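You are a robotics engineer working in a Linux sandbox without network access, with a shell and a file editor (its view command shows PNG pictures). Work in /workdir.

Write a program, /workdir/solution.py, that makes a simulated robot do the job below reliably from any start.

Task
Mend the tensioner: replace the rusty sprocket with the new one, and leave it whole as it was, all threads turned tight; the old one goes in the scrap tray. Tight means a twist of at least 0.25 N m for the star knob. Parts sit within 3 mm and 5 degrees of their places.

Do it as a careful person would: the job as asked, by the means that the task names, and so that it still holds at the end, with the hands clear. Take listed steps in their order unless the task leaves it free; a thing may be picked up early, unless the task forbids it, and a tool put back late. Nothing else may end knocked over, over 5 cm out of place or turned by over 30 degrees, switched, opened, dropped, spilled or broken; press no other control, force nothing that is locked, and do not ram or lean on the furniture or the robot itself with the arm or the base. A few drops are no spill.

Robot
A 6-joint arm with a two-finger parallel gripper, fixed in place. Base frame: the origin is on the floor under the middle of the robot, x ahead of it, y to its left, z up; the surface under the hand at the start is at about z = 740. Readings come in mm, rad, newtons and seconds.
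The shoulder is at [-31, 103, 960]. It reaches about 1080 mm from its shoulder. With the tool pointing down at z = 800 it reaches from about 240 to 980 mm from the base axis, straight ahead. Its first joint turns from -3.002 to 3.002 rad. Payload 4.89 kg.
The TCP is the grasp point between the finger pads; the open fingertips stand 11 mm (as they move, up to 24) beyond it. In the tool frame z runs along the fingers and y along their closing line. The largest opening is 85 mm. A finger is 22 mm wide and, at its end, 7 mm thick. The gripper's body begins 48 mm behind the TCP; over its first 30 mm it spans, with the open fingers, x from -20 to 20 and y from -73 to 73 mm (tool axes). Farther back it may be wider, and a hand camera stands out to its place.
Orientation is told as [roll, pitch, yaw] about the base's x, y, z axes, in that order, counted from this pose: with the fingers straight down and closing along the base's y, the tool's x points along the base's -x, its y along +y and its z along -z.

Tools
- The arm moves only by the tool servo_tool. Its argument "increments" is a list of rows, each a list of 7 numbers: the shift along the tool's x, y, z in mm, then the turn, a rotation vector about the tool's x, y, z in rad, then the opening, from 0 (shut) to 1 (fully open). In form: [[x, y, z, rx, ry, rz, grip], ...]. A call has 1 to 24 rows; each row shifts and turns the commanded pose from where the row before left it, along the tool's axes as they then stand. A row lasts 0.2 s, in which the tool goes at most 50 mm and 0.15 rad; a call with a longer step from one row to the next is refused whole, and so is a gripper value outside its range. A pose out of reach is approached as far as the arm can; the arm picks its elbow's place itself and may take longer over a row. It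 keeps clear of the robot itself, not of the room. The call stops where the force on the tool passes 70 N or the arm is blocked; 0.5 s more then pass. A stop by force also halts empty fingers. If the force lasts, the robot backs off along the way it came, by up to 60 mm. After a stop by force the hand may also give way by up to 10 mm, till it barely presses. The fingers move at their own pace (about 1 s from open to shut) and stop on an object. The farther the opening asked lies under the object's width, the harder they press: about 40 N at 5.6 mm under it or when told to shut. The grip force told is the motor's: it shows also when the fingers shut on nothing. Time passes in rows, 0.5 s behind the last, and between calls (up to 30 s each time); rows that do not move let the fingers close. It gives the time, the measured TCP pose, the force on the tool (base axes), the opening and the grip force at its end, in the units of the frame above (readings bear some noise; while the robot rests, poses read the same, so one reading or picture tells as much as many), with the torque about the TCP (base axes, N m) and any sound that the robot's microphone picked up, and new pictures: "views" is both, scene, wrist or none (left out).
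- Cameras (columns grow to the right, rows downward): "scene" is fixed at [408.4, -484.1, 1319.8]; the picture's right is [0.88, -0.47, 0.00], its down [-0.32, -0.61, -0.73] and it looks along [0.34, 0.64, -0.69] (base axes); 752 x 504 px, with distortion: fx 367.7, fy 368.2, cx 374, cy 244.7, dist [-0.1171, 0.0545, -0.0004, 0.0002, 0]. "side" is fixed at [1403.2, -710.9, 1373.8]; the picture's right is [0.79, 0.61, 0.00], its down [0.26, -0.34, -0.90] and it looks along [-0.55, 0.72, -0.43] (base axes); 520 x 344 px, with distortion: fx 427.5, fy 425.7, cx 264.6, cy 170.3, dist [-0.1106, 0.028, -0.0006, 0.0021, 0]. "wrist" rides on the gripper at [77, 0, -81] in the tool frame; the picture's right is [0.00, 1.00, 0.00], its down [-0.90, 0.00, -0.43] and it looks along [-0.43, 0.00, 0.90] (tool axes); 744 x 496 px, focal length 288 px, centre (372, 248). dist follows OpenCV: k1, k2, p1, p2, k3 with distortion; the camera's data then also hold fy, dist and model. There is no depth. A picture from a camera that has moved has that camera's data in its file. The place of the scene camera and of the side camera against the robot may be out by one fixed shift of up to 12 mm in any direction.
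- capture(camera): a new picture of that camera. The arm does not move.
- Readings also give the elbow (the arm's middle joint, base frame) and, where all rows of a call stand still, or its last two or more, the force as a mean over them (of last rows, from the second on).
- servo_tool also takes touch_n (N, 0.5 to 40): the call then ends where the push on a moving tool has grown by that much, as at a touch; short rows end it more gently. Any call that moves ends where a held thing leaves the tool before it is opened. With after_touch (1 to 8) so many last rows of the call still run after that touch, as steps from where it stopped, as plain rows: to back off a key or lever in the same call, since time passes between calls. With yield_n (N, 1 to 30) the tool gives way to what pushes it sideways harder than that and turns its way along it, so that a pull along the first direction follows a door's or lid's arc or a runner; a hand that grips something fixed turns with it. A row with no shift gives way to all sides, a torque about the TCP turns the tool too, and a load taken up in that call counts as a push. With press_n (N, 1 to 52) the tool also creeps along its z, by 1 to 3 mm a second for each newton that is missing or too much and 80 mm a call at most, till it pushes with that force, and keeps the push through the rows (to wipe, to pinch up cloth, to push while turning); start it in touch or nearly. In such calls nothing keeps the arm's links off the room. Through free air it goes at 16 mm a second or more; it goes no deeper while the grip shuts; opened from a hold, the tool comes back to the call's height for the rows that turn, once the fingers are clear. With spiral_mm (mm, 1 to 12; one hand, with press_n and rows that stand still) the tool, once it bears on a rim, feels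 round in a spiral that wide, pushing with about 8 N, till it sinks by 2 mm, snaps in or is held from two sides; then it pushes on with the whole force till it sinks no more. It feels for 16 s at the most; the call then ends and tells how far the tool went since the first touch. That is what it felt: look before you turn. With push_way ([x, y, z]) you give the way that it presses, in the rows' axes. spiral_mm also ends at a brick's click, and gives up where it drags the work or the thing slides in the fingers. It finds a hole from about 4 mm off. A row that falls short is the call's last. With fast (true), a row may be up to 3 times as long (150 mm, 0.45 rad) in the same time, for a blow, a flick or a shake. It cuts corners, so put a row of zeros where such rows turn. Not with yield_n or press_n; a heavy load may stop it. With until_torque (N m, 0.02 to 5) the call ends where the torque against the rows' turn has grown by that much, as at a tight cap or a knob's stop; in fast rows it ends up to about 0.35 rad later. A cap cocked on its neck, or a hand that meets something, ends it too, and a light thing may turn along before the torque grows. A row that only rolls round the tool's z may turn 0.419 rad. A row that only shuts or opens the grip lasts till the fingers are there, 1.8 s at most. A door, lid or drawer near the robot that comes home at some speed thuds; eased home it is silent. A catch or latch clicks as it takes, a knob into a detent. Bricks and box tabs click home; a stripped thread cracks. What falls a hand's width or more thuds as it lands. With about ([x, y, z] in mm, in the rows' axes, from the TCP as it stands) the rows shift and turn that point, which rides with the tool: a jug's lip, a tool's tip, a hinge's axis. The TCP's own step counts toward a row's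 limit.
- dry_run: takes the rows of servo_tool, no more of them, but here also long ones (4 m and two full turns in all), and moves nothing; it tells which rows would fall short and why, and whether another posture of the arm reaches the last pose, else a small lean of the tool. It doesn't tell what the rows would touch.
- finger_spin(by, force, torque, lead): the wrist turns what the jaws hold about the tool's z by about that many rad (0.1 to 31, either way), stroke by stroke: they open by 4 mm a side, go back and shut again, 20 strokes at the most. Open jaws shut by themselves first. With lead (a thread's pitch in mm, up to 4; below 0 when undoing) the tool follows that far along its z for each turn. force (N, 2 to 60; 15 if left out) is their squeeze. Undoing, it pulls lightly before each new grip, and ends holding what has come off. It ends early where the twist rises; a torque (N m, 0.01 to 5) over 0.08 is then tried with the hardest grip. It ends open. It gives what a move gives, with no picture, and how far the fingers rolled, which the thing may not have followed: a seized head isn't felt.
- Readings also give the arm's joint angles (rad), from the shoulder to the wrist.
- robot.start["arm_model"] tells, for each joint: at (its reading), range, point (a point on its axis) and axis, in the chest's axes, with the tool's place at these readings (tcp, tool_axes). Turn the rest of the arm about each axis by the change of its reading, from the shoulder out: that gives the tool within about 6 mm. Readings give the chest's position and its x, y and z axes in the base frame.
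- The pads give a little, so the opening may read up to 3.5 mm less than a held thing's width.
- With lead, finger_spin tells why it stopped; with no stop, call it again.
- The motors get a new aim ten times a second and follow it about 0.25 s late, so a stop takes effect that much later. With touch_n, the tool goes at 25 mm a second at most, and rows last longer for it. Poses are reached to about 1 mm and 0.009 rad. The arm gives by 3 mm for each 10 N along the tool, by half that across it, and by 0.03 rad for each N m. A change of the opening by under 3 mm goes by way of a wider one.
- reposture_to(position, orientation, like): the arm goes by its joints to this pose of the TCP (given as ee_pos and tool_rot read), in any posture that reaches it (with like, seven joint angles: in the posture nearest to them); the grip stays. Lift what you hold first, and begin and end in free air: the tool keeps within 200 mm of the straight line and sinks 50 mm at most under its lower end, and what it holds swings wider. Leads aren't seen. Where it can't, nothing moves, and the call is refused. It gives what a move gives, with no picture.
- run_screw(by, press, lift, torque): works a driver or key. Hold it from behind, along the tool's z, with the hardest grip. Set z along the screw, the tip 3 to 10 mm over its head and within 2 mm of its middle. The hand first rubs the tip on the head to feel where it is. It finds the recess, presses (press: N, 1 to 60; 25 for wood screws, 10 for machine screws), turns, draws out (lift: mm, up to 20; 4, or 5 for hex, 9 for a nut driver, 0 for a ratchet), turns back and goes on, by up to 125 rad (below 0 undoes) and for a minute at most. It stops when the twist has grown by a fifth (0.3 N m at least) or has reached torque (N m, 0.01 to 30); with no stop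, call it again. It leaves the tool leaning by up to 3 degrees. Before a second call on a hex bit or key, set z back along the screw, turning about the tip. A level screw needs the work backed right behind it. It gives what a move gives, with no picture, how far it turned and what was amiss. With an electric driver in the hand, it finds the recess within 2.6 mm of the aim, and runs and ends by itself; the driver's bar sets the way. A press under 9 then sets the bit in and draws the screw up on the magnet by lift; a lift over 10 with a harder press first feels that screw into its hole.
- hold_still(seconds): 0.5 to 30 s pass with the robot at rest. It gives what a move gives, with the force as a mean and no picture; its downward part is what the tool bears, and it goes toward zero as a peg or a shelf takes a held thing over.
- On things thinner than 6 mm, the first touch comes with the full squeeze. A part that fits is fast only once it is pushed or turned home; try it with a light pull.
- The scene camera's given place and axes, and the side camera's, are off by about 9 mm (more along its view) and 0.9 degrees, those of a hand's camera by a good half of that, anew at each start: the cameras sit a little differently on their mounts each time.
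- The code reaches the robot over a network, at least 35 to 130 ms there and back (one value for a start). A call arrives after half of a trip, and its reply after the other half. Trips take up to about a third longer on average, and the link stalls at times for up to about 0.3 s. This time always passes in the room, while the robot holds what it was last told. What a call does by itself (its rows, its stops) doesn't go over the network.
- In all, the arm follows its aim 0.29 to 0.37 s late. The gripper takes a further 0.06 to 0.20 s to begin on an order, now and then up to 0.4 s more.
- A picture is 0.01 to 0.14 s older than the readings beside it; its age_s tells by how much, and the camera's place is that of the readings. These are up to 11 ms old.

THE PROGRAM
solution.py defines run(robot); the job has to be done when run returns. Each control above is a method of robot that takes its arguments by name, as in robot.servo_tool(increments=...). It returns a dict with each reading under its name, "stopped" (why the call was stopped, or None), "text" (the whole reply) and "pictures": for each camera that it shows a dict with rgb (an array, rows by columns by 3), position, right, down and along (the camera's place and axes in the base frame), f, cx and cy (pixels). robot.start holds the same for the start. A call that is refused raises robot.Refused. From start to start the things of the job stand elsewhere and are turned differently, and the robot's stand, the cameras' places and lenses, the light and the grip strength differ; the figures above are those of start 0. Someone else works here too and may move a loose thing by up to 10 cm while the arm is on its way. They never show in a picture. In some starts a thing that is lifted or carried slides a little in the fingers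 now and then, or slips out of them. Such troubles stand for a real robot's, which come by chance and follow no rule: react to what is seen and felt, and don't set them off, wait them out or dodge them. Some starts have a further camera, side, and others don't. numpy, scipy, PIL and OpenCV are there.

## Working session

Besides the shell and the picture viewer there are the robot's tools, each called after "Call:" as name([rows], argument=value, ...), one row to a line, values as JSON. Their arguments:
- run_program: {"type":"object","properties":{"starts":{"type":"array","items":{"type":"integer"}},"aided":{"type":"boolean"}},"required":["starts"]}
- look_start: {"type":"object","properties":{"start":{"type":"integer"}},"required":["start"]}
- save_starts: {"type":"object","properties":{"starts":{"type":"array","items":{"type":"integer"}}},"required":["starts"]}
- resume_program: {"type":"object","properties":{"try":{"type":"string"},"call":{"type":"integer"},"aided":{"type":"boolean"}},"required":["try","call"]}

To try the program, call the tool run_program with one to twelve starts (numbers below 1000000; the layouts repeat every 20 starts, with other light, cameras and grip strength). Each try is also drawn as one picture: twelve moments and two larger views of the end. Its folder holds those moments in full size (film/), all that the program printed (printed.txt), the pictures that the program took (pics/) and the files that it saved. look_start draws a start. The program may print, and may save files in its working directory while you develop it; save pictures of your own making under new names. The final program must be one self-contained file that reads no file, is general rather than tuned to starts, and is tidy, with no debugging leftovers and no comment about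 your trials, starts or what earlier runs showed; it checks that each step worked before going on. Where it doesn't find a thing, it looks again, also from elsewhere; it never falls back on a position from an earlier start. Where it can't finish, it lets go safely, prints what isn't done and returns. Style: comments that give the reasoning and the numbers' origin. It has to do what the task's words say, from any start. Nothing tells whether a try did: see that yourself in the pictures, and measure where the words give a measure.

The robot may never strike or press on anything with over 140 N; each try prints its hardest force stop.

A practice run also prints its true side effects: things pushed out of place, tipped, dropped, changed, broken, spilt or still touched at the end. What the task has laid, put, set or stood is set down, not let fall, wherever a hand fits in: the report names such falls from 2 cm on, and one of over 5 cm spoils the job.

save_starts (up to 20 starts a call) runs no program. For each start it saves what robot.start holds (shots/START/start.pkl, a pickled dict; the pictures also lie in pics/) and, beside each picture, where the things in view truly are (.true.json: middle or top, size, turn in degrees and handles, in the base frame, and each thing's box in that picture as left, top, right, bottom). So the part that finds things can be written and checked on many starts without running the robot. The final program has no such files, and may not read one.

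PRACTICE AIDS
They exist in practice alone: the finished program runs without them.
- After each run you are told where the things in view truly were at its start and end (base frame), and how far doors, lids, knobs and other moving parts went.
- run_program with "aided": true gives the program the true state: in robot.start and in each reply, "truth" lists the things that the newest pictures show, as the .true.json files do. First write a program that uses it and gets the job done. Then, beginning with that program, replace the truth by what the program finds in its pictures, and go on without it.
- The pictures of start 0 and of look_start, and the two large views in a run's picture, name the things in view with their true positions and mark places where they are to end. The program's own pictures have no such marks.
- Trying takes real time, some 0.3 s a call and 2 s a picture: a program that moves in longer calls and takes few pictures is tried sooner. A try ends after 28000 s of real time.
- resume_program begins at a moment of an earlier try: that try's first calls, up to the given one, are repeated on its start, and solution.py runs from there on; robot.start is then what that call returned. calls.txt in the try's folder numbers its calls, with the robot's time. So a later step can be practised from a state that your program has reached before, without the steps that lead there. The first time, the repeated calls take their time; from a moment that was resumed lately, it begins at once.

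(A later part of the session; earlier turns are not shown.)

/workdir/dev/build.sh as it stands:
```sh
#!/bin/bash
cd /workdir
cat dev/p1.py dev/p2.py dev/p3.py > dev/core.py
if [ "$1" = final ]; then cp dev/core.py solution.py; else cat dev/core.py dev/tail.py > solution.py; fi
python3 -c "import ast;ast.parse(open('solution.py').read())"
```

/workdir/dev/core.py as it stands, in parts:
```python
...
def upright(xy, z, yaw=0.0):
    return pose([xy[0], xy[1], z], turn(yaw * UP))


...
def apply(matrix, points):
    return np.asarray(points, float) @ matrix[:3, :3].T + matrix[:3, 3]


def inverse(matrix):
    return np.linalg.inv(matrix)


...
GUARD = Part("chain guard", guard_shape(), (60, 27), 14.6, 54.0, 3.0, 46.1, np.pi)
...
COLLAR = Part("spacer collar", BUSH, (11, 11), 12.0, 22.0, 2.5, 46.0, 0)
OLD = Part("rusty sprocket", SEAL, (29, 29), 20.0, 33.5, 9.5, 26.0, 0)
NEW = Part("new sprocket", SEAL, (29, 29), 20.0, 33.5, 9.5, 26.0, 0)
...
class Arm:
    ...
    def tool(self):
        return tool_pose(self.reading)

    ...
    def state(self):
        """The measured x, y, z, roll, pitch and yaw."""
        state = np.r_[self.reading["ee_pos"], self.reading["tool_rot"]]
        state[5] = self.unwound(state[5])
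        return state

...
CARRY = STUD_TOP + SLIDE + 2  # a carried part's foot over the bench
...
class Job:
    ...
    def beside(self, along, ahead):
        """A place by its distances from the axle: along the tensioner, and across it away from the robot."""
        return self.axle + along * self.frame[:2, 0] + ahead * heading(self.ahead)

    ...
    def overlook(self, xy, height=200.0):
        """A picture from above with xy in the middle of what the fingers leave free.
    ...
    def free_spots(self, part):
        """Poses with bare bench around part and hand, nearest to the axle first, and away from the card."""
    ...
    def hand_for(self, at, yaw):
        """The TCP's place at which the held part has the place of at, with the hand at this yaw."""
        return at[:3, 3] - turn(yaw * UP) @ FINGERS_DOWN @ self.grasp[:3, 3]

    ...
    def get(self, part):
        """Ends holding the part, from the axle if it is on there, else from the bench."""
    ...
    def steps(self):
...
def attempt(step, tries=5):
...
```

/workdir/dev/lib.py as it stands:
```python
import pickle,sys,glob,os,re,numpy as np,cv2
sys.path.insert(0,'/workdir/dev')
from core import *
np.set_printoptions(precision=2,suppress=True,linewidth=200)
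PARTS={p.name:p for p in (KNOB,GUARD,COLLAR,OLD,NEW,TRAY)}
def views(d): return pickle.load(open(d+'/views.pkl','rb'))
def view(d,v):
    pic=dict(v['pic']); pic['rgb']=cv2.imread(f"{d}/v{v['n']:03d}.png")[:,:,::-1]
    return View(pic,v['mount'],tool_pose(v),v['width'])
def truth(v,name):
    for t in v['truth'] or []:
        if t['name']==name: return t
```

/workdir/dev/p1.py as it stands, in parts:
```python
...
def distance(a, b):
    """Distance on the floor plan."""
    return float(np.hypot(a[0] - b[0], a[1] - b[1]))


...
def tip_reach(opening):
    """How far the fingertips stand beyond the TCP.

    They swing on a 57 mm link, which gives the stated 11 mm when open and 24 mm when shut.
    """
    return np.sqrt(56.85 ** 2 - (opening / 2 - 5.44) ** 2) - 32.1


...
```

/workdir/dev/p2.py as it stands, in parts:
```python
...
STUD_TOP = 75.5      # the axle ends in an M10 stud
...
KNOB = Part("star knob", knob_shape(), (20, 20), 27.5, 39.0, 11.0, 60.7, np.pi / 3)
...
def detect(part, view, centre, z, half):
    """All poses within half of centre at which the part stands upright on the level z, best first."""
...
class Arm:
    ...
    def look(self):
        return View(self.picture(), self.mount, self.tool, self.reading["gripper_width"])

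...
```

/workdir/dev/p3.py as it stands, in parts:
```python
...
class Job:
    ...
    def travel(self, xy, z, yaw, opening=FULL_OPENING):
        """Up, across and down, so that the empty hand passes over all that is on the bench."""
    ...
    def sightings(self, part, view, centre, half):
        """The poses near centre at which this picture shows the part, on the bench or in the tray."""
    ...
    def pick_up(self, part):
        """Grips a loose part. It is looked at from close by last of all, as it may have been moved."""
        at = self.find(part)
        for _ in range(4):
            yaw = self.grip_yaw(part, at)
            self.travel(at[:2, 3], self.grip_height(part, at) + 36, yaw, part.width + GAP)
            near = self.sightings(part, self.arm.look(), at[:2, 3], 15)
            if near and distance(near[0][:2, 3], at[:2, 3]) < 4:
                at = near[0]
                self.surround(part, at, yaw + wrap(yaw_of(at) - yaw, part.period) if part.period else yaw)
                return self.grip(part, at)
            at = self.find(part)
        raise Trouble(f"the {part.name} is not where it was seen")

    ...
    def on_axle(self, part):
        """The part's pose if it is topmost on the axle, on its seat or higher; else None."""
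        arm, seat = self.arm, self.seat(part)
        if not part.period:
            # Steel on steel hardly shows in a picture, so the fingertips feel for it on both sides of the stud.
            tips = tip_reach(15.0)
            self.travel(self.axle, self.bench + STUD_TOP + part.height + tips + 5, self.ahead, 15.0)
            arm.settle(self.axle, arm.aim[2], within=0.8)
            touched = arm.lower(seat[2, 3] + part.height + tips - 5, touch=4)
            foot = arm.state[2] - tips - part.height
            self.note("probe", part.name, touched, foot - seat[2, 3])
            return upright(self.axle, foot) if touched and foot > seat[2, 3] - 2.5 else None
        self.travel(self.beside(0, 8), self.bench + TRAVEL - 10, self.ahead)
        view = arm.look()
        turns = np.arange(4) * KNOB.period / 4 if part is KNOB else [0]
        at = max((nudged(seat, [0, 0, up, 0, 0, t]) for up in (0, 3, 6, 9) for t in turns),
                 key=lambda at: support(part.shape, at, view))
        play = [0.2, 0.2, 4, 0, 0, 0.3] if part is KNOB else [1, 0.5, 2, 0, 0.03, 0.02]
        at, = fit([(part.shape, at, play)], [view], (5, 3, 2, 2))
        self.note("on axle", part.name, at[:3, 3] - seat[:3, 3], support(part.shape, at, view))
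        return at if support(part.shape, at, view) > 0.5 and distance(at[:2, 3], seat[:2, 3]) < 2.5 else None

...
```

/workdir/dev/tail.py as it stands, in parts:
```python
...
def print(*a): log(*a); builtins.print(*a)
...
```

```bash
cd /workdir && awk '/probe rusty/{f=1} f' runs/015_start20/log.txt | sed -n 14,90p | cut -c1-230
```

```text
#157 463.6 scrap>set_down>bring_over>carry [926.1, -8.0, 862.7] [0.002, -0.002, 0.784] F [-0.2, 0.0, -2.2] Mz -0.03 w 33.8 39.2  
#158 469.1 scrap>set_down>lower [926.6, -6.9, 791.2] [0.0, -0.002, 0.784] F [0.2, -0.9, -1.3] Mz -0.01 w 33.8 38.8  
#159 471.0 scrap>set_down>lower [925.4, -7.2, 777.0] [0.002, -0.002, 0.784] F [0.0, -1.1, -0.5] Mz 0.01 w 33.8 38.7 stopped in row 7: touch 
#160 472.7 scrap>set_down>let_go>fingers [925.4, -7.2, 777.0] [0.002, -0.002, 0.784] F [0.6, -0.1, 0.1] Mz -0.02 w 49.9 0.1  
#161 475.2 scrap>set_down>let_go [925.2, -7.4, 869.5] [0.002, -0.002, 0.784] F [-0.4, 0.7, -0.8] Mz 0.02 w 49.9 0.0  
#162 476.7 scrap>find>overlook [880.2, 7.6, 940.2] [0.0, -0.004, 0.784] F [0.6, 0.9, 0.3] Mz -0.02 w 84.8 0.0  
#163 PIC scrap>find>overlook
#164 478.1 scrap>find>overlook [880.2, 7.5, 940.0] [0.002, -0.002, 0.784] F [0.4, -0.2, -0.2] Mz 0.03 w 84.8 0.0  
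#165 PIC scrap>find>overlook
#166 480.7 mount>insert>get>pick_up>find>overlook [826.7, 124.7, 939.5] [0.0, -0.002, 0.784] F [0.2, -0.1, -0.1] Mz -0.01 w 84.8 0.1  
#167 PIC mount>insert>get>pick_up>find>overlook
#168 482.5 mount>insert>get>pick_up [812.9, 111.5, 869.5] [0.002, -0.002, 0.782] F [-0.1, -0.6, -0.1] Mz 0.04 w 49.9 0.0  
#169 484.2 mount>insert>get>pick_up [813.9, 110.9, 807.1] [0.002, -0.001, 0.784] F [-0.3, 0.6, 0.4] Mz 0.0 w 49.9 0.0  
#170 PIC mount>insert>get>pick_up
#171 485.8 mount>insert>get>pick_up>surround>settle [813.2, 110.7, 807.2] [0.002, -0.001, 0.784] F [0.0, 0.7, -0.5] Mz 0.03 w 49.9 0.0  
#172 486.9 mount>insert>get>pick_up>surround>settle [811.7, 110.9, 808.2] [0.002, -0.001, 0.784] F [-0.6, 0.1, -0.7] Mz -0.01 w 49.9 0.0  
#173 490.2 mount>insert>get>pick_up>surround>lower [810.9, 110.7, 772.7] [0.002, -0.001, 0.784] F [-0.5, -0.3, 0.1] Mz -0.01 w 49.9 0.0  
#174 492.5 mount>insert>get>pick_up>grip>fingers [810.9, 110.7, 773.0] [0.002, -0.001, 0.784] F [0.0, -0.1, 0.5] Mz -0.01 w 33.5 39.4  
#175 494.8 mount>insert>bring_over>carry [810.8, 111.4, 813.0] [0.004, -0.001, 0.784] F [-0.1, 0.0, -0.8] Mz 0.0 w 0.0 31.3 stopped in row 9: the held thing left the tool 
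Trouble: the new sprocket has left the fingers.
#176 496.3 mount>insert>get>pick_up>find>overlook [810.7, 111.0, 870.6] [0.002, -0.001, 0.784] F [0.5, 1.1, -0.4] Mz 0.01 w 0.0 31.0  
#177 497.6 mount>insert>get>pick_up>find>overlook [822.3, 126.8, 940.5] [-0.002, -0.003, 0.784] F [0.5, 0.1, -0.5] Mz -0.01 w 83.4 0.2  
#178 PIC mount>insert>get>pick_up>find>overlook
#179 499.5 mount>insert>get>pick_up [812.7, 114.2, 870.3] [-0.002, -0.003, 0.782] F [0.0, 0.0, 0.1] Mz -0.02 w 49.2 0.2  
#180 501.2 mount>insert>get>pick_up [813.5, 114.7, 809.2] [-0.002, -0.004, 0.783] F [0.8, 0.5, 0.6] Mz -0.01 w 49.2 0.0  
#181 PIC mount>insert>get>pick_up
#182 502.8 mount>insert>get>pick_up>surround>settle [813.6, 114.7, 809.4] [-0.002, -0.004, 0.783] F [-0.1, 0.0, -0.1] Mz 0.0 w 49.2 0.1  
#183 503.9 mount>insert>get>pick_up>surround>settle [814.1, 113.7, 809.3] [-0.002, -0.004, 0.783] F [-1.1, -0.1, 0.1] Mz 0.0 w 49.2 0.1  
#184 505.0 mount>insert>get>pick_up>surround>settle [814.1, 113.7, 809.3] [-0.002, -0.004, 0.783] F [0.3, 0.4, 0.0] Mz 0.0 w 49.2 0.1  
#185 506.0 mount>insert>get>pick_up>surround>settle [815.2, 113.3, 809.5] [-0.002, -0.004, 0.783] F [0.6, 0.2, -0.8] Mz -0.02 w 49.2 0.0  
#186 509.3 mount>insert>get>pick_up>surround>lower [814.8, 113.5, 773.3] [-0.002, -0.004, 0.783] F [-1.2, -0.4, 0.6] Mz -0.02 w 49.2 0.0  
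#187 511.4 mount>insert>get>pick_up>grip>fingers [814.8, 113.5, 773.5] [-0.003, -0.004, 0.783] F [-0.7, -0.5, 0.5] Mz 0.01 w 33.5 39.1  
#188 515.5 mount>insert>bring_over>carry [814.8, 113.0, 864.9] [-0.002, -0.004, 0.783] F [0.4, -0.3, -1.7] Mz 0.02 w 33.5 38.4  
#189 517.4 mount>insert>bring_over>carry [721.7, 155.5, 863.9] [0.005, -0.002, 0.782] F [-0.1, -0.3, -2.3] Mz -0.01 w 33.5 39.0  
#190 518.5 mount>insert>settle [721.3, 155.5, 860.0] [0.005, 0.0, 0.782] F [0.0, -0.1, -1.7] Mz -0.01 w 33.5 39.3  
#191 519.6 mount>insert>settle [721.5, 155.3, 860.7] [0.005, 0.0, 0.782] F [0.8, -0.1, -1.6] Mz 0.0 w 33.5 38.7  
#192 520.7 mount>insert>settle [721.5, 155.3, 860.6] [0.005, 0.0, 0.782] F [0.6, -0.3, -1.4] Mz 0.01 w 33.5 39.4  
#193 521.8 mount>insert>settle [721.1, 156.2, 860.1] [0.005, 0.0, 0.782] F [0.1, 0.0, -1.4] Mz -0.01 w 33.5 38.5  
#194 522.9 mount>insert>settle [721.1, 156.2, 860.2] [0.005, 0.0, 0.782] F [-1.2, -0.1, -1.5] Mz -0.03 w 33.5 38.5  
#195 524.0 mount>insert>settle [721.1, 156.2, 860.2] [0.005, 0.0, 0.782] F [-0.1, -0.8, -1.8] Mz 0.0 w 33.5 39.1  
#196 525.0 mount>insert>settle [722.1, 156.7, 859.3] [0.005, 0.0, 0.782] F [0.2, 0.6, -1.9] Mz 0.03 w 33.5 38.5  
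#197 528.2 mount>insert>lower [722.0, 155.4, 830.2] [0.005, 0.0, 0.782] F [0.1, 0.2, -0.9] Mz 0.0 w 33.5 38.7 stopped in row 13: touch 
#198 537.6 mount>insert>feel_in [720.4, 154.6, 799.4] [-0.004, -0.021, 0.783] F [0.6, 0.9, -3.5] Mz 0.03 w 33.5 39.2 stopped in row 5: it sank and bears again, or is held from two sides ['the tool went since the first touch: [-0.8
NOTE seated new sprocket [-0.3  -0.91 -0.09]
#199 539.3 mount>let_go>fingers [720.4, 154.6, 799.4] [-0.004, -0.021, 0.783] F [0.2, -0.8, -0.1] Mz 0.0 w 50.0 0.1  
#200 541.4 mount>let_go [721.6, 155.3, 869.2] [0.002, -0.002, 0.784] F [0.0, -0.6, 0.2] Mz 0.0 w 50.0 0.0  
#201 542.5 mount>on_axle [722.3, 155.8, 869.4] [0.002, -0.002, 0.784] F [-0.6, -0.6, -0.5] Mz 0.01 w 14.6 0.1  
#202 543.6 mount>on_axle [722.2, 155.9, 864.1] [0.002, -0.002, 0.784] F [0.4, -0.3, -0.9] Mz 0.03 w 14.6 0.1  
#203 544.7 mount>on_axle>settle [722.2, 155.9, 864.3] [0.002, -0.002, 0.784] F [0.2, -0.2, 0.3] Mz 0.0 w 14.6 0.1  
#204 545.8 mount>on_axle>settle [721.9, 156.6, 864.2] [0.002, -0.002, 0.784] F [0.3, 0.0, 0.2] Mz 0.0 w 14.6 0.0  
#205 546.9 mount>on_axle>settle [721.1, 156.2, 865.3] [0.002, -0.002, 0.784] F [0.3, -0.3, 0.5] Mz 0.0 w 14.6 0.1  
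#206 551.0 mount>on_axle>lower [719.4, 156.3, 819.3] [0.002, -0.002, 0.784] F [0.8, -0.2, -0.1] Mz 0.01 w 15.2 0.0 stopped in row 18: touch 
NOTE probe new sprocket True 8.857280393757037
Trouble: the new sprocket is not on its seat.
#207 552.5 mount>insert>get>on_axle [719.6, 156.2, 870.3] [0.002, -0.002, 0.784] F [-0.5, -0.1, -0.2] Mz 0.02 w 14.7 0.0  
#208 553.6 mount>insert>get>on_axle [719.5, 156.2, 870.1] [0.002, -0.002, 0.784] F [-1.1, 0.3, -0.4] Mz 0.0 w 14.7 0.1  
#209 554.6 mount>insert>get>on_axle [719.3, 156.5, 865.4] [0.002, -0.002, 0.784] F [0.3, 0.4, -0.2] Mz 0.03 w 14.7 0.1  
#210 555.8 mount>insert>get>on_axle>settle [719.3, 156.5, 865.5] [0.002, -0.002, 0.784] F [-0.8, 0.0, 0.8] Mz -0.02 w 14.7 0.1  
#211 556.8 mount>insert>get>on_axle>settle [719.8, 155.2, 865.3] [0.002, -0.002, 0.784] F [-0.5, 0.1, -0.3] Mz 0.02 w 14.7 0.0  
#212 557.9 mount>insert>get>on_axle>settle [722.0, 155.5, 864.5] [0.002, -0.002, 0.784] F [-0.1, -1.0, -0.7] Mz 0.0 w 14.7 0.1  
#213 559.0 mount>insert>get>on_axle>settle [721.6, 156.3, 864.5] [0.002, -0.002, 0.784] F [0.1, 0.4, 0.5] Mz 0.0 w 14.7 0.1  
#214 563.7 mount>insert>get>on_axle>lower [721.7, 155.5, 810.2] [0.002, -0.002, 0.784] F [-0.1, 0.0, 1.1] Mz -0.05 w 14.7 0.2 stopped in row 20: touch 
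NOTE probe new sprocket True -0.24271960624287203
#215 565.0 mount>insert>get>reach_axle [721.3, 156.5, 822.7] [0.002, -0.002, 0.784] F [-0.3, -0.7, 0.0] Mz -0.02 w 50.1 0.0  
#216 566.0 nt>insert>get>reach_axle>surround>settle [721.3, 156.5, 822.5] [0.002, -0.002, 0.784] F [0.3, 0.1, 0.8] Mz -0.02 w 50.1 0.2  
#217 567.1 nt>insert>get>reach_axle>surround>settle [720.6, 155.2, 822.4] [0.002, -0.002, 0.784] F [0.1, -0.3, 0.3] Mz -0.01 w 50.1 0.1  
#218 568.2 nt>insert>get>reach_axle>surround>settle [721.6, 155.7, 822.5] [0.002, -0.002, 0.784] F [0.6, -0.3, -0.2] Mz 0.02 w 50.1 0.0  
#219 570.7 unt>insert>get>reach_axle>surround>lower [721.5, 155.9, 799.1] [0.002, -0.002, 0.784] F [0.7, 0.1, 0.6] Mz -0.01 w 50.1 0.1  
#220 572.6 mount>insert>get>grip>fingers [721.5, 155.9, 799.4] [0.003, -0.002, 0.784] F [0.3, -0.1, 1.6] Mz 0.02 w 33.5 38.8  
#221 575.7 mount>insert>bring_over>carry [722.5, 156.4, 864.4] [0.002, -0.002, 0.784] F [-0.6, 0.5, -1.4] Mz -0.03 w 33.5 38.4  
#222 576.8 mount>insert>bring_over>carry [722.4, 156.3, 864.2] [0.002, -0.002, 0.784] F [0.7, 0.1, -1.8] Mz -0.02 w 33.5 39.0  
#223 577.9 mount>insert>settle [722.3, 156.4, 860.6] [0.002, -0.002, 0.784] F [-0.1, 0.4, -1.3] Mz 0.0 w 33.5 38.9  
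#224 579.0 mount>insert>settle [722.4, 156.2, 860.1] [0.002, -0.002, 0.784] F [-0.2, 0.1, -1.4] Mz 0.01 w 33.5 39.6  
#225 580.1 mount>insert>settle [721.5, 156.1, 859.7] [0.002, -0.002, 0.784] F [0.0, 0.2, -2.2] Mz 0.0 w 33.5 39.1  
#226 585.3 mount>insert>lower [721.2, 155.3, 799.2] [0.002, -0.002, 0.784] F [0.3, -0.1, 0.7] Mz 0.02 w 33.5 38.9 stopped in row 23: touch 
NOTE seated new sprocket [-0.24 -0.66 -0.44]
#227 587.0 mount>let_go>fingers [721.2, 155.4, 799.2] [0.002, -0.002, 0.784] F [0.6, 0.7, 1.0] Mz 0.01 w 50.0 0.0  
```

```bash
cd /workdir && cat > dev/t6.py <<'E'
from lib import *
for d in sorted(glob.glob('runs/015*')):
    V=views(d)
    v=[v for v in V if v['who'].endswith('screw_down>insert>get>pick_up')][0]
    w=view(d,v); at=v['seen']['star knob']; t=truth(v,'star knob')
    print(d,[ [np.round(a[:2,3]-t['centre'][:2],2) for a in detect(KNOB,w,at[:2,3],v['bench'],h)] for h in (15,40)])
E
PYTHONPATH=dev python3 dev/t6.py
```

```text
Traceback (most recent call last):
  File "/workdir/dev/t6.py", line 1, in <module>
    from lib import *
  File "/workdir/dev/lib.py", line 1, in <module>
    import pickle,sys,glob,os,re,numpy as np,cv2
ModuleNotFoundError: No module named 'cv2'
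```

```bash
cd /workdir && python3 dev/t6.py
```

```text
runs/015_start12 [[], [array([0.08, 0.01]), array([0.08, 0.  ])]]
runs/015_start15 [[], [array([ 0.29, -0.43]), array([ 0.3 , -0.43])]]
runs/015_start16 [[], [array([ 0.32, -0.05]), array([ 0.31, -0.06]), array([ 0.31, -0.06])]]
runs/015_start17 [[], [array([0.06, 0.51])]]
runs/015_start18 [[], [array([-0.03,  0.38]), array([-0.01,  0.39]), array([-0.02,  0.38])]]
runs/015_start19 [[], [array([ 0.12, -0.13])]]
runs/015_start20 [[], [array([-0.8 , -0.56])]]
runs/015_start21 [[], [array([-0.39,  0.27]), array([-0.41,  0.27])]]
runs/015_start22 [[], [array([-0.85, -0.07])]]
runs/015_start23 [[], [array([-0.53,  0.36])]]
runs/015_start4 [[], [array([-0.2 , -0.58]), array([-0.22, -0.58])]]
runs/015_start6 [[], [array([-0.75, -0.12]), array([-0.75, -0.13])]]
```

```bash
cd /workdir && python3 - <<'E'
s=open('dev/p3.py').read()
s=s.replace("""            near = self.sightings(part, self.arm.look(), at[:2, 3], 15)
            if near and distance(near[0][:2, 3], at[:2, 3]) < 4:
""","""            near = [now for now in self.sightings(part, self.arm.look(), at[:2, 3], 40)
                    if distance(now[:2, 3], at[:2, 3]) < 4]
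            if near:
""")
s=s.replace("""            # Steel on steel hardly shows in a picture, so the fingertips feel for it on both sides of the stud.
            tips = tip_reach(15.0)
            self.travel(self.axle, self.bench + STUD_TOP + part.height + tips + 5, self.ahead, 15.0)
""","""            # Steel on steel hardly shows in a picture, so the fingertips feel for it on both sides of
            # the axle, halfway between the stud (10 mm thick) and the part's own rim.
            opening = (10 + part.width) / 2
            tips = tip_reach(opening)
            self.travel(self.axle, self.bench + STUD_TOP + part.height + tips + 5, self.ahead, opening)
""")
open('dev/p3.py','w').write(s)
E
dev/build.sh
```

```text
(no output)
```

Call:
run_program(starts=[24,25,26,27,28,29,30,31,32,33,34,35], aided=true)

```text
start 24: the program ran to its end; ended at 877 s after 326 calls; force stops 0; side effects: none; picture: runs/016_start24/film.png
truly, at the start (base frame, mm): new sprocket middle [780.0, 135.0, 750.0], turned 89.0 degrees; chain guard middle [633.0, 173.0, 793.0], turned -45.0 degrees; star knob middle [651.0, 156.0, 814.0], turned -45.0 degrees; rusty sprocket middle [651.0, 155.0, 776.0], turned -45.0 degrees; scrap top [856.0, -7.0, 744.0], turned -45.0 degrees; scrap tray middle [856.0, -7.0, 755.0], turned -45.0 degrees
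truly, at the end (base frame, mm): new sprocket middle [651.0, 156.0, 776.0], turned 89.0 degrees; chain guard middle [632.0, 173.0, 793.0], turned -45.0 degrees; star knob middle [651.0, 156.0, 814.0], turned -75.0 degrees; rusty sprocket middle [855.0, -7.0, 754.0], turned -45.0 degrees; scrap top [856.0, -7.0, 744.0], turned -45.0 degrees; scrap tray middle [856.0, -7.0, 755.0], turned -45.0 degrees; leaflet middle [811.0, 354.0, 873.0], turned -49.0 degrees
The tensioner has its new sprocket and is tight; the rusty one is in the scrap tray.

start 25: the program ran to its end; ended at 853 s after 306 calls; force stops 0; side effects: none; picture: runs/016_start25/film.png
truly, at the start (base frame, mm): new sprocket middle [471.0, -500.0, 750.0], turned 94.0 degrees; chain guard middle [570.0, -425.0, 793.0], turned -90.0 degrees; star knob middle [570.0, -450.0, 814.0], turned -90.0 degrees; rusty sprocket middle [570.0, -451.0, 776.0], turned -90.0 degrees; scrap top [651.0, -623.0, 744.0], turned -7.0 degrees; leaflet middle [898.0, -386.0, 873.0], turned -83.0 degrees
truly, at the end (base frame, mm): new sprocket middle [570.0, -450.0, 776.0], turned 94.0 degrees; chain guard middle [570.0, -426.0, 793.0], turned -90.0 degrees; star knob middle [570.0, -450.0, 814.0], turned -58.0 degrees; rusty sprocket middle [651.0, -622.0, 754.0], turned -90.0 degrees; scrap top [651.0, -623.0, 744.0], turned -7.0 degrees; scrap tray middle [651.0, -623.0, 755.0], turned -7.0 degrees; leaflet middle [898.0, -386.0, 873.0], turned -83.0 degrees
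The tensioner has its new sprocket and is tight; the rusty one is in the scrap tray.

start 26: the program ran to its end; ended at 951 s after 339 calls; force stops 0; side effects: none; picture: runs/016_start26/film.png
truly, at the start (base frame, mm): new sprocket middle [612.0, -282.0, 750.0], turned -31.0 degrees; chain guard middle [520.0, -275.0, 793.0], turned -90.0 degrees; star knob middle [520.0, -300.0, 814.0], turned -90.0 degrees; rusty sprocket middle [520.0, -300.0, 776.0], turned -90.0 degrees; scrap top [550.0, -560.0, 744.0], turned -90.0 degrees; scrap tray middle [550.0, -560.0, 755.0], turned -90.0 degrees
truly, at the end (base frame, mm): new sprocket middle [521.0, -300.0, 776.0], turned -31.0 degrees; chain guard middle [520.0, -275.0, 793.0], turned -90.0 degrees; star knob middle [520.0, -300.0, 814.0], turned -120.0 degrees; rusty sprocket middle [549.0, -560.0, 754.0], turned -90.0 degrees; scrap top [550.0, -560.0, 744.0], turned -90.0 degrees; scrap tray middle [550.0, -560.0, 755.0], turned -90.0 degrees; leaflet middle [784.0, -365.0, 873.0], turned -89.0 degrees
The tensioner has its new sprocket and is tight; the rusty one is in the scrap tray.

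start 27: the program ran to its end; ended at 846 s after 329 calls; force stops 0; side effects: none; picture: runs/016_start27/film.png
truly, at the start (base frame, mm): new sprocket middle [577.0, 29.0, 750.0], turned -110.0 degrees; chain guard middle [527.0, 209.0, 793.0], turned -45.0 degrees; star knob middle [544.0, 191.0, 814.0], turned -45.0 degrees; rusty sprocket middle [545.0, 191.0, 776.0], turned -45.0 degrees; scrap top [750.0, 28.0, 744.0], turned -45.0 degrees; scrap tray middle [750.0, 28.0, 755.0], turned -45.0 degrees; leaflet middle [652.0, 385.0, 873.0], turned -47.0 degrees
truly, at the end (base frame, mm): new sprocket middle [545.0, 190.0, 776.0], turned -114.0 degrees; chain guard middle [527.0, 209.0, 793.0], turned -45.0 degrees; star knob middle [544.0, 191.0, 814.0], turned 105.0 degrees; rusty sprocket middle [749.0, 28.0, 754.0], turned -45.0 degrees; scrap top [750.0, 28.0, 744.0], turned -45.0 degrees; scrap tray middle [750.0, 28.0, 755.0], turned -45.0 degrees; leaflet middle [652.0, 385.0, 873.0], turned -47.0 degrees
The tensioner has its new sprocket and is tight; the rusty one is in the scrap tray.

start 28: the program ran to its end; ended at 857 s after 303 calls; force stops 0; side effects: none; picture: runs/016_start28/film.png
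truly, at the start (base frame, mm): new sprocket middle [842.0, 36.0, 750.0], turned -94.0 degrees; chain guard middle [704.0, 103.0, 793.0], turned -45.0 degrees; star knob middle [721.0, 85.0, 814.0], turned -45.0 degrees; rusty sprocket middle [722.0, 85.0, 776.0], turned -45.0 degrees; scrap top [926.0, -78.0, 744.0], turned -45.0 degrees
truly, at the end (base frame, mm): new sprocket middle [721.0, 85.0, 776.0], turned -94.0 degrees; chain guard middle [703.0, 103.0, 793.0], turned -45.0 degrees; star knob middle [721.0, 85.0, 814.0], turned -71.0 degrees; rusty sprocket middle [926.0, -77.0, 754.0], turned -45.0 degrees; scrap top [926.0, -78.0, 744.0], turned -45.0 degrees; scrap tray middle [926.0, -78.0, 755.0], turned -45.0 degrees
The tensioner has its new sprocket and is tight; the rusty one is in the scrap tray.

start 29: the program ran to its end; ended at 870 s after 328 calls; force stops 0; side effects: none; picture: runs/016_start29/film.png
truly, at the start (base frame, mm): new sprocket middle [537.0, -398.0, 750.0], turned -41.0 degrees; chain guard middle [620.0, -275.0, 793.0], turned -90.0 degrees; star knob middle [620.0, -300.0, 814.0], turned -90.0 degrees; rusty sprocket middle [620.0, -300.0, 776.0], turned -90.0 degrees; scrap top [650.0, -560.0, 744.0], turned -90.0 degrees
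truly, at the end (base frame, mm): new sprocket middle [621.0, -300.0, 776.0], turned -41.0 degrees; chain guard middle [620.0, -275.0, 793.0], turned -90.0 degrees; star knob middle [620.0, -300.0, 814.0], turned 63.0 degrees; rusty sprocket middle [651.0, -560.0, 754.0], turned -89.0 degrees; scrap top [650.0, -560.0, 744.0], turned -90.0 degrees; scrap tray middle [650.0, -560.0, 755.0], turned -90.0 degrees; leaflet middle [872.0, -369.0, 873.0], turned -99.0 degrees
Trouble: the rusty sprocket has left the fingers.
The tensioner has its new sprocket and is tight; the rusty one is in the scrap tray.

start 30: the program ran to its end; ended at 948 s after 338 calls; force stops 0; side effects: none; picture: runs/016_start30/film.png
truly, at the start (base frame, mm): new sprocket middle [799.0, 199.0, 750.0], turned -115.0 degrees; chain guard middle [633.0, 173.0, 793.0], turned -45.0 degrees; star knob middle [651.0, 156.0, 814.0], turned -45.0 degrees; rusty sprocket middle [651.0, 155.0, 776.0], turned -45.0 degrees; scrap top [755.0, 33.0, 744.0], turned 90.0 degrees; leaflet middle [834.0, 426.0, 873.0], turned -44.0 degrees
truly, at the end (base frame, mm): new sprocket middle [651.0, 155.0, 776.0], turned -115.0 degrees; chain guard middle [633.0, 174.0, 793.0], turned -45.0 degrees; star knob middle [651.0, 156.0, 814.0], turned -69.0 degrees; rusty sprocket middle [755.0, 32.0, 754.0], turned -45.0 degrees; scrap top [755.0, 33.0, 744.0], turned 90.0 degrees; scrap tray middle [755.0, 33.0, 755.0], turned 90.0 degrees; leaflet middle [834.0, 426.0, 873.0], turned -44.0 degrees
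Trouble: the chain guard has left the fingers.
The tensioner has its new sprocket and is tight; the rusty one is in the scrap tray.

start 31: the program ran to its end; ended at 852 s after 302 calls; force stops 0; side effects: none; picture: runs/016_start31/film.png
truly, at the start (base frame, mm): new sprocket middle [889.0, 183.0, 750.0], turned -48.0 degrees; chain guard middle [704.0, 103.0, 793.0], turned -45.0 degrees; star knob middle [721.0, 85.0, 814.0], turned -45.0 degrees; rusty sprocket middle [722.0, 85.0, 776.0], turned -45.0 degrees; scrap top [892.0, -29.0, 744.0], turned 90.0 degrees
truly, at the end (base frame, mm): new sprocket middle [722.0, 85.0, 776.0], turned -48.0 degrees; chain guard middle [704.0, 102.0, 793.0], turned -45.0 degrees; star knob middle [721.0, 85.0, 814.0], turned 109.0 degrees; rusty sprocket middle [891.0, -29.0, 754.0], turned -45.0 degrees; scrap top [892.0, -29.0, 744.0], turned 90.0 degrees; scrap tray middle [892.0, -29.0, 755.0], turned 90.0 degrees; leaflet middle [1024.0, 296.0, 873.0], turned -45.0 degrees
The tensioner has its new sprocket and is tight; the rusty one is in the scrap tray.

start 32: the program ran to its end; ended at 838 s after 303 calls; force stops 0; side effects: none; picture: runs/016_start32/film.png
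truly, at the start (base frame, mm): new sprocket middle [732.0, 116.0, 750.0], turned -15.0 degrees; chain guard middle [597.0, 138.0, 793.0], turned -45.0 degrees; star knob middle [615.0, 120.0, 814.0], turned -45.0 degrees; rusty sprocket middle [615.0, 120.0, 776.0], turned -45.0 degrees; scrap top [820.0, -42.0, 744.0], turned -45.0 degrees; leaflet middle [772.0, 359.0, 873.0], turned -45.0 degrees
truly, at the end (base frame, mm): new sprocket middle [616.0, 120.0, 776.0], turned -15.0 degrees; chain guard middle [598.0, 138.0, 793.0], turned -45.0 degrees; star knob middle [615.0, 120.0, 814.0], turned -14.0 degrees; rusty sprocket middle [821.0, -44.0, 754.0], turned -45.0 degrees; scrap top [820.0, -42.0, 744.0], turned -45.0 degrees; scrap tray middle [820.0, -42.0, 755.0], turned -45.0 degrees; leaflet middle [772.0, 359.0, 873.0], turned -45.0 degrees
The tensioner has its new sprocket and is tight; the rusty one is in the scrap tray.

start 33: the program ran to its end; ended at 861 s after 324 calls; force stops 0; side effects: none; picture: runs/016_start33/film.png
truly, at the start (base frame, mm): new sprocket middle [721.0, -351.0, 750.0], turned -42.0 degrees; chain guard middle [570.0, -275.0, 793.0], turned -90.0 degrees; star knob middle [570.0, -300.0, 814.0], turned -90.0 degrees; rusty sprocket middle [570.0, -301.0, 776.0], turned -90.0 degrees; scrap top [582.0, -504.0, 744.0], turned -12.0 degrees
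truly, at the end (base frame, mm): new sprocket middle [570.0, -301.0, 776.0], turned -42.0 degrees; chain guard middle [570.0, -275.0, 793.0], turned -90.0 degrees; star knob middle [570.0, -300.0, 814.0], turned -58.0 degrees; rusty sprocket middle [581.0, -505.0, 754.0], turned -90.0 degrees; scrap top [582.0, -504.0, 744.0], turned -12.0 degrees; scrap tray middle [582.0, -504.0, 755.0], turned -12.0 degrees; leaflet middle [905.0, -262.0, 873.0], turned -90.0 degrees
The tensioner has its new sprocket and is tight; the rusty one is in the scrap tray.

start 34: the program ran to its end; ended at 854 s after 313 calls; force stops 0; side effects: none; picture: runs/016_start34/film.png
truly, at the start (base frame, mm): new sprocket middle [606.0, 25.0, 750.0], turned -166.0 degrees; chain guard middle [633.0, 173.0, 793.0], turned -45.0 degrees; star knob middle [651.0, 156.0, 814.0], turned -45.0 degrees; rusty sprocket middle [651.0, 155.0, 776.0], turned -45.0 degrees; scrap top [856.0, -7.0, 744.0], turned -45.0 degrees
truly, at the end (base frame, mm): new sprocket middle [650.0, 156.0, 776.0], turned -166.0 degrees; chain guard middle [633.0, 174.0, 793.0], turned -45.0 degrees; star knob middle [651.0, 156.0, 814.0], turned 166.0 degrees; rusty sprocket middle [856.0, -7.0, 754.0], turned -45.0 degrees; scrap top [856.0, -7.0, 744.0], turned -45.0 degrees; scrap tray middle [856.0, -7.0, 755.0], turned -45.0 degrees; leaflet middle [719.0, 395.0, 873.0], turned -51.0 degrees
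The tensioner has its new sprocket and is tight; the rusty one is in the scrap tray.

start 35: the program ran to its end; ended at 846 s after 314 calls; force stops 0; side effects: none; picture: runs/016_start35/film.png
truly, at the start (base frame, mm): new sprocket middle [561.0, -42.0, 750.0], turned -176.0 degrees; chain guard middle [668.0, 138.0, 793.0], turned -45.0 degrees; star knob middle [686.0, 120.0, 814.0], turned -45.0 degrees; rusty sprocket middle [686.0, 120.0, 776.0], turned -45.0 degrees; scrap top [786.0, -2.0, 744.0], turned 10.0 degrees
truly, at the end (base frame, mm): new sprocket middle [686.0, 120.0, 776.0], turned -177.0 degrees; chain guard middle [668.0, 138.0, 793.0], turned -44.0 degrees; star knob middle [686.0, 120.0, 814.0], turned -14.0 degrees; rusty sprocket middle [785.0, -2.0, 754.0], turned -45.0 degrees; scrap top [786.0, -2.0, 744.0], turned 10.0 degrees; scrap tray middle [786.0, -2.0, 755.0], turned 10.0 degrees; leaflet middle [868.0, 325.0, 873.0], turned -40.0 degrees
The tensioner has its new sprocket and is tight; the rusty one is in the scrap tray.
```

```bash
cd /workdir; for d in runs/016*; do echo $d $(grep "NOTE twist" $d/log.txt | cut -c1-200) $(grep -c "pull stroke" $d/log.txt); done; for s in 29 30; do echo == $s; grep -B4 -A16 "^Trouble" runs/016_start$s/log.txt | cut -c1-200; done; cat runs/016_start30/printed.txt | tail; ls runs/016_start30 | grep -v '^v'
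```

```text
runs/016_start24 NOTE twist [0.12, 0.37, 0.17, 0.22, 0.47] 0
runs/016_start25 NOTE twist [0.44] 0
runs/016_start26 NOTE twist [0.16, 0.57] 1
runs/016_start27 NOTE twist [0.32, 0.13, 0.56] 1
runs/016_start28 NOTE twist [0.42] 0
runs/016_start29 NOTE twist [0.1, 0.48] 0
runs/016_start30 NOTE twist [0.37, 0.34, 0.31, 0.32, -0.01, 0.24, 0.49] 1
runs/016_start31 NOTE twist [0.48] 0
runs/016_start32 NOTE twist [0.52] 0
runs/016_start33 NOTE twist [0.26, 0.2, 0.36, 0.26, 0.37, 0.47] 0
runs/016_start34 NOTE twist [0.12, 0.36, 0.24, 0.38, 0.38, 0.34, 0.37, 0.47] 0
runs/016_start35 NOTE twist [0.22, 0.34, 0.39, 0.37, 0.52] 0
== 29
#127 409.0 scrap>get>reach_axle>surround>settle [619.7, -300.3, 822.3] [-0.002, -0.004, 0.004] F [-0.7, -0.1, 0.2] Mz -0.03 w 49.9 0.0  
#128 411.5 scrap>get>reach_axle>surround>lower [619.6, -299.6, 798.4] [-0.002, -0.004, 0.004] F [-0.6, 0.7, 0.6] Mz 0.0 w 49.9 0.0  
#129 413.2 scrap>get>grip>fingers [619.6, -299.9, 798.6] [-0.002, -0.004, 0.004] F [0.0, -1.7, 1.3] Mz 0.01 w 33.8 36.2  
#130 416.0 scrap>bring_over>carry [620.7, -299.7, 853.0] [-0.002, -0.004, 0.004] F [0.5, -1.0, -0.2] Mz -0.01 w 0.0 29.6 stopped in row 11: the held thing left the tool 
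Trouble: the rusty sprocket has left the fingers.
#131 417.0 scrap>find>overlook [620.2, -298.8, 870.4] [-0.002, -0.004, 0.004] F [-0.4, 0.1, -0.6] Mz 0.0 w 0.0 29.5  
#132 419.3 scrap>find>overlook [670.2, -558.2, 939.9] [0.002, -0.002, 0.004] F [-0.1, 0.4, 0.7] Mz 0.02 w 85.4 0.0  
#133 PIC scrap>find>overlook
#134 422.0 scrap>get>on_axle [621.7, -299.5, 868.4] [-0.002, -0.005, 0.004] F [-0.4, -0.2, -0.6] Mz 0.01 w 22.4 0.1  
#135 423.1 scrap>get>on_axle [621.8, -299.7, 864.0] [-0.002, -0.004, 0.004] F [-1.4, 0.6, 0.9] Mz -0.03 w 22.4 0.1  
#136 424.2 scrap>get>on_axle>settle [621.8, -299.7, 864.1] [-0.002, -0.004, 0.004] F [0.2, -0.3, 0.1] Mz -0.01 w 22.4 0.1  
#137 425.2 scrap>get>on_axle>settle [620.4, -300.2, 864.0] [-0.002, -0.005, 0.004] F [0.7, -0.3, -0.6] Mz 0.0 w 22.4 0.0  
#138 430.0 scrap>get>on_axle>lower [619.1, -299.9, 809.8] [-0.002, -0.004, 0.004] F [1.1, 0.7, 0.4] Mz -0.02 w 22.4 0.2 stopped in row 21: touch 
NOTE probe rusty sprocket True -0.7822869553370992
#139 431.3 scrap>get>reach_axle [619.1, -299.4, 822.5] [-0.002, -0.004, 0.004] F [0.8, -0.5, 0.2] Mz 0.03 w 49.3 0.0  
#140 432.4 scrap>get>reach_axle>surround>settle [619.1, -299.5, 822.5] [-0.002, -0.004, 0.004] F [0.0, -0.4, -0.5] Mz -0.01 w 49.8 0.1  
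#141 433.4 scrap>get>reach_axle>surround>settle [620.3, -300.6, 822.3] [-0.002, -0.004, 0.004] F [-0.6, -0.7, 0.2] Mz 0.0 w 49.0 0.0  
#142 434.5 scrap>get>reach_axle>surround>settle [620.0, -299.5, 822.6] [-0.002, -0.004, 0.004] F [-0.1, -0.4, -0.3] Mz 0.0 w 49.0 0.1  
#143 437.0 scrap>get>reach_axle>surround>lower [619.6, -299.9, 797.5] [-0.002, -0.004, 0.004] F [0.0, -0.5, -0.2] Mz -0.01 w 49.0 0.0  
#144 438.7 scrap>get>grip>fingers [619.6, -299.8, 797.7] [-0.002, -0.004, 0.004] F [0.6, 0.1, -0.3] Mz 0.0 w 33.5 36.8  
#145 441.8 scrap>bring_over>carry [619.4, -300.0, 864.0] [-0.002, -0.004, 0.004] F [0.3, -0.1, -1.1] Mz -0.01 w 33.5 37.0  
== 30
#219 604.4 mount>insert>get>pick_up>surround>settle [478.0, 163.1, 800.6] [0.0, 0.006, -0.782] F [-0.8, 0.0, 0.4] Mz -0.03 w 69.8 0.0  
#220 607.8 mount>insert>get>pick_up>surround>lower [478.2, 163.2, 764.9] [0.0, 0.006, -0.782] F [-0.3, -0.8, -0.3] Mz -0.01 w 69.8 0.1  
#221 610.0 mount>insert>get>pick_up>grip>fingers [478.1, 163.3, 765.2] [-0.002, 0.002, -0.782] F [0.0, -0.3, -0.1] Mz 0.01 w 54.0 37.1  
#222 613.2 mount>insert>bring_over>carry [478.2, 163.1, 828.4] [0.0, 0.0, -0.782] F [0.4, 0.3, 0.3] Mz 0.03 w 0.1 30.8 stopped in row 13: the held thing left the tool 
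Trouble: the chain guard has left the fingers.
#223 614.8 mount>insert>get>pick_up>find>overlook [477.5, 163.4, 869.8] [0.0, 0.0, -0.782] F [0.4, -0.4, -0.4] Mz -0.01 w 0.1 30.3  
#224 618.2 mount>insert>get>pick_up>find>overlook [492.4, 176.4, 939.7] [0.0, -0.005, 0.782] F [0.2, -0.5, -0.4] Mz -0.03 w 84.8 0.0  
#225 PIC mount>insert>get>pick_up>find>overlook
#226 621.9 mount>insert>get>pick_up [478.5, 159.6, 868.7] [0.0, 0.002, -0.711] F [0.1, 0.1, -0.1] Mz -0.05 w 69.6 0.1  
#227 623.8 mount>insert>get>pick_up [479.0, 158.7, 798.0] [0.0, 0.002, -0.709] F [-0.8, -0.8, 0.2] Mz -0.01 w 69.6 0.1  
#228 PIC mount>insert>get>pick_up
#229 625.4 mount>insert>get>pick_up>surround>settle [478.1, 158.6, 798.1] [0.0, 0.002, -0.709] F [0.6, 0.0, 0.2] Mz 0.0 w 69.6 0.0  
#230 626.6 mount>insert>get>pick_up>surround>settle [478.2, 158.6, 799.4] [0.0, 0.002, -0.709] F [-0.6, 0.0, 0.2] Mz 0.01 w 69.6 0.0  
#231 627.8 mount>insert>get>pick_up>surround>settle [478.0, 159.6, 799.3] [0.0, 0.002, -0.709] F [0.1, 0.6, 0.3] Mz -0.02 w 69.6 0.1  
#232 629.1 mount>insert>get>pick_up>surround>settle [477.2, 159.4, 799.1] [0.0, 0.002, -0.709] F [-0.7, -0.4, 0.1] Mz -0.02 w 69.6 0.1  
#233 632.5 mount>insert>get>pick_up>surround>lower [476.9, 159.4, 763.7] [0.0, 0.002, -0.709] F [-0.3, -0.3, -1.1] Mz -0.01 w 69.6 0.0  
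#234 634.5 mount>insert>get>pick_up>grip>fingers [476.8, 159.4, 763.8] [0.0, 0.002, -0.709] F [0.3, -0.6, 0.0] Mz 0.04 w 53.8 37.1  
#235 638.8 mount>insert>bring_over>carry [476.9, 159.3, 854.3] [0.0, 0.002, -0.709] F [-0.8, -0.4, -0.6] Mz 0.04 w 53.8 36.8  
#236 641.2 mount>insert>bring_over>carry [632.4, 174.5, 854.9] [0.0, -0.002, -0.78] F [-0.4, 0.5, -0.5] Mz -0.01 w 53.8 37.1  
#237 PIC mount>insert>see_grasp
NOTE grasp chain guard [-0.26 -0.04 -0.42] 0.9607843137254902
Trouble: the chain guard has left the fingers.
The tensioner has its new sprocket and is tight; the rusty one is in the scrap tray.
calls.txt
film
film.png
log.txt
pics
printed.txt
solution.py
```

View /workdir/runs/016_start30/film.png

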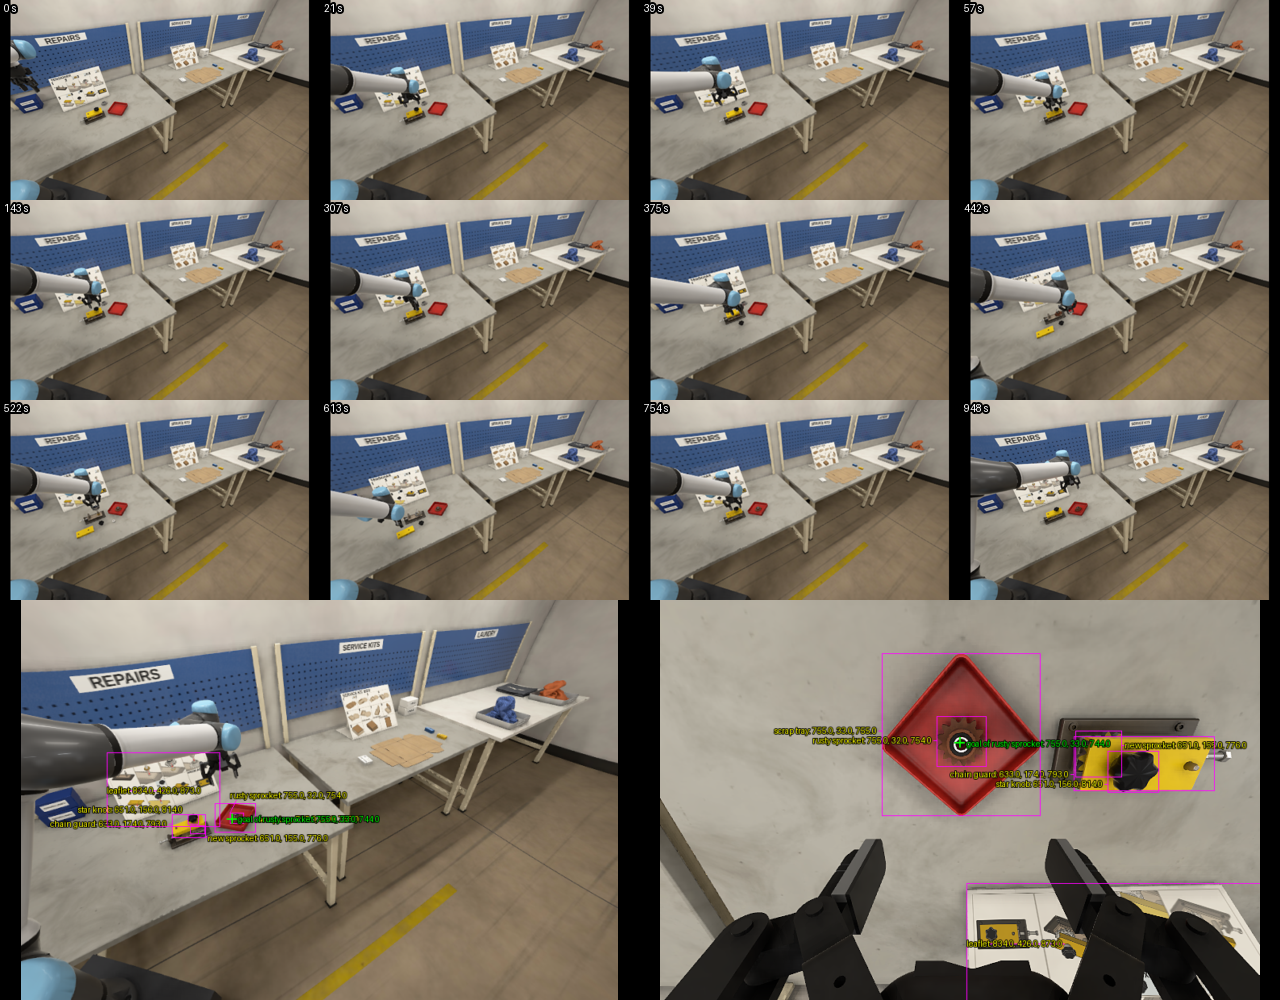

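```bash
cd /workdir && cp solution.py dev/good_v2_dev.py && cat > dev/x1.py <<'E'

# ======== experiment: drops
def drop(job,rng,label):
    arm=job.arm; part=job.held
    top=job.hand_for(upright(arm.aim[:2],job.bench+CARRY),arm.aim[5])[2]-arm.aim[2]
    h=rng.uniform(22,55); rows=[]; g=(part.width+2)/85
    if h<top:
        n=int(h/6); rows=[[0,0,-6,0,0,0,0]]*n+[[0,0,-6,0,0,0,g]]*3; how=f'lift {h:.0f}'
    else:
        n=int(np.ceil(top/6)); rows=[[0,0,-top/n,0,0,0,0]]*n+[[0]*7]*2
        if rng.random()<0.5: rows+=[[0,0,0,0,0,0,g]]*3; how=f'top {top:.0f}'
        else:
            d=arm.tool[:3,:3].T@np.r_[job.spots[0][:2,3]-arm.aim[:2],0]; d*=25/np.linalg.norm(d); k=int(rng.integers(1,4))
            rows+=[[*map(float,d),0,0,0,0]]*k+[[*map(float,d),0,0,0,g]]*2; how=f'carry {k}'
    arm.reading=job.robot.servo_tool(increments=[[float(x) for x in r] for r in rows]); arm.aim=arm.state; arm.opening=part.width+2
    xy=arm.state[:2].copy()
    job.held,job.seen[part]=None,upright(xy,job.bench)
    if distance(xy,job.axle)<40: job.stack.add(part)
    job.overlook(xy)
    t=[t for t in job.robot.views[-1]['truth'] if t['name']==part.name]
    if t:
        t=t[0]; uv=apply(inverse(job.frame),t['centre'])
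        print('DROP',label,part.name,how,'#',job.robot.n,'uvz',uv.round(0),'moved',round(distance(t['centre'],xy)),'tilt',t['tilt'])
        return t
    print('DROP',label,part.name,how,'#',job.robot.n,'unseen')
def _run(robot):
    job=Job(robot); rng=np.random.default_rng(int(robot.start['pictures']['scene']['rgb'].sum()))
    for name,step in job.steps()[:3]: attempt(step)
    victim=rng.choice(4,p=[0.35,0.3,0.3,0.05])
    for k,part in enumerate((KNOB,GUARD,COLLAR,OLD)):
        if k==victim:
            job.spots=job.free_spots(part); job.get(part); drop(job,rng,'axle')
            job.travel(job.beside(0,8),job.bench+120,job.ahead); job.arm.look()
        if not attempt(job.steps()[3+k][1],2): return
    for part in (COLLAR,KNOB,GUARD,NEW):
        for _ in range(4 if part in (COLLAR,KNOB) else 1):
            try: job.get(part)
            except Trouble as t: print(t); break
            t=drop(job,rng,'bench')
            if not t or t['tilt']>20 and part is not COLLAR: break
E
cat dev/core.py dev/tail.py dev/x1.py > solution.py; python3 -c "import ast;ast.parse(open('solution.py').read())"
```

```text
(no output)
```

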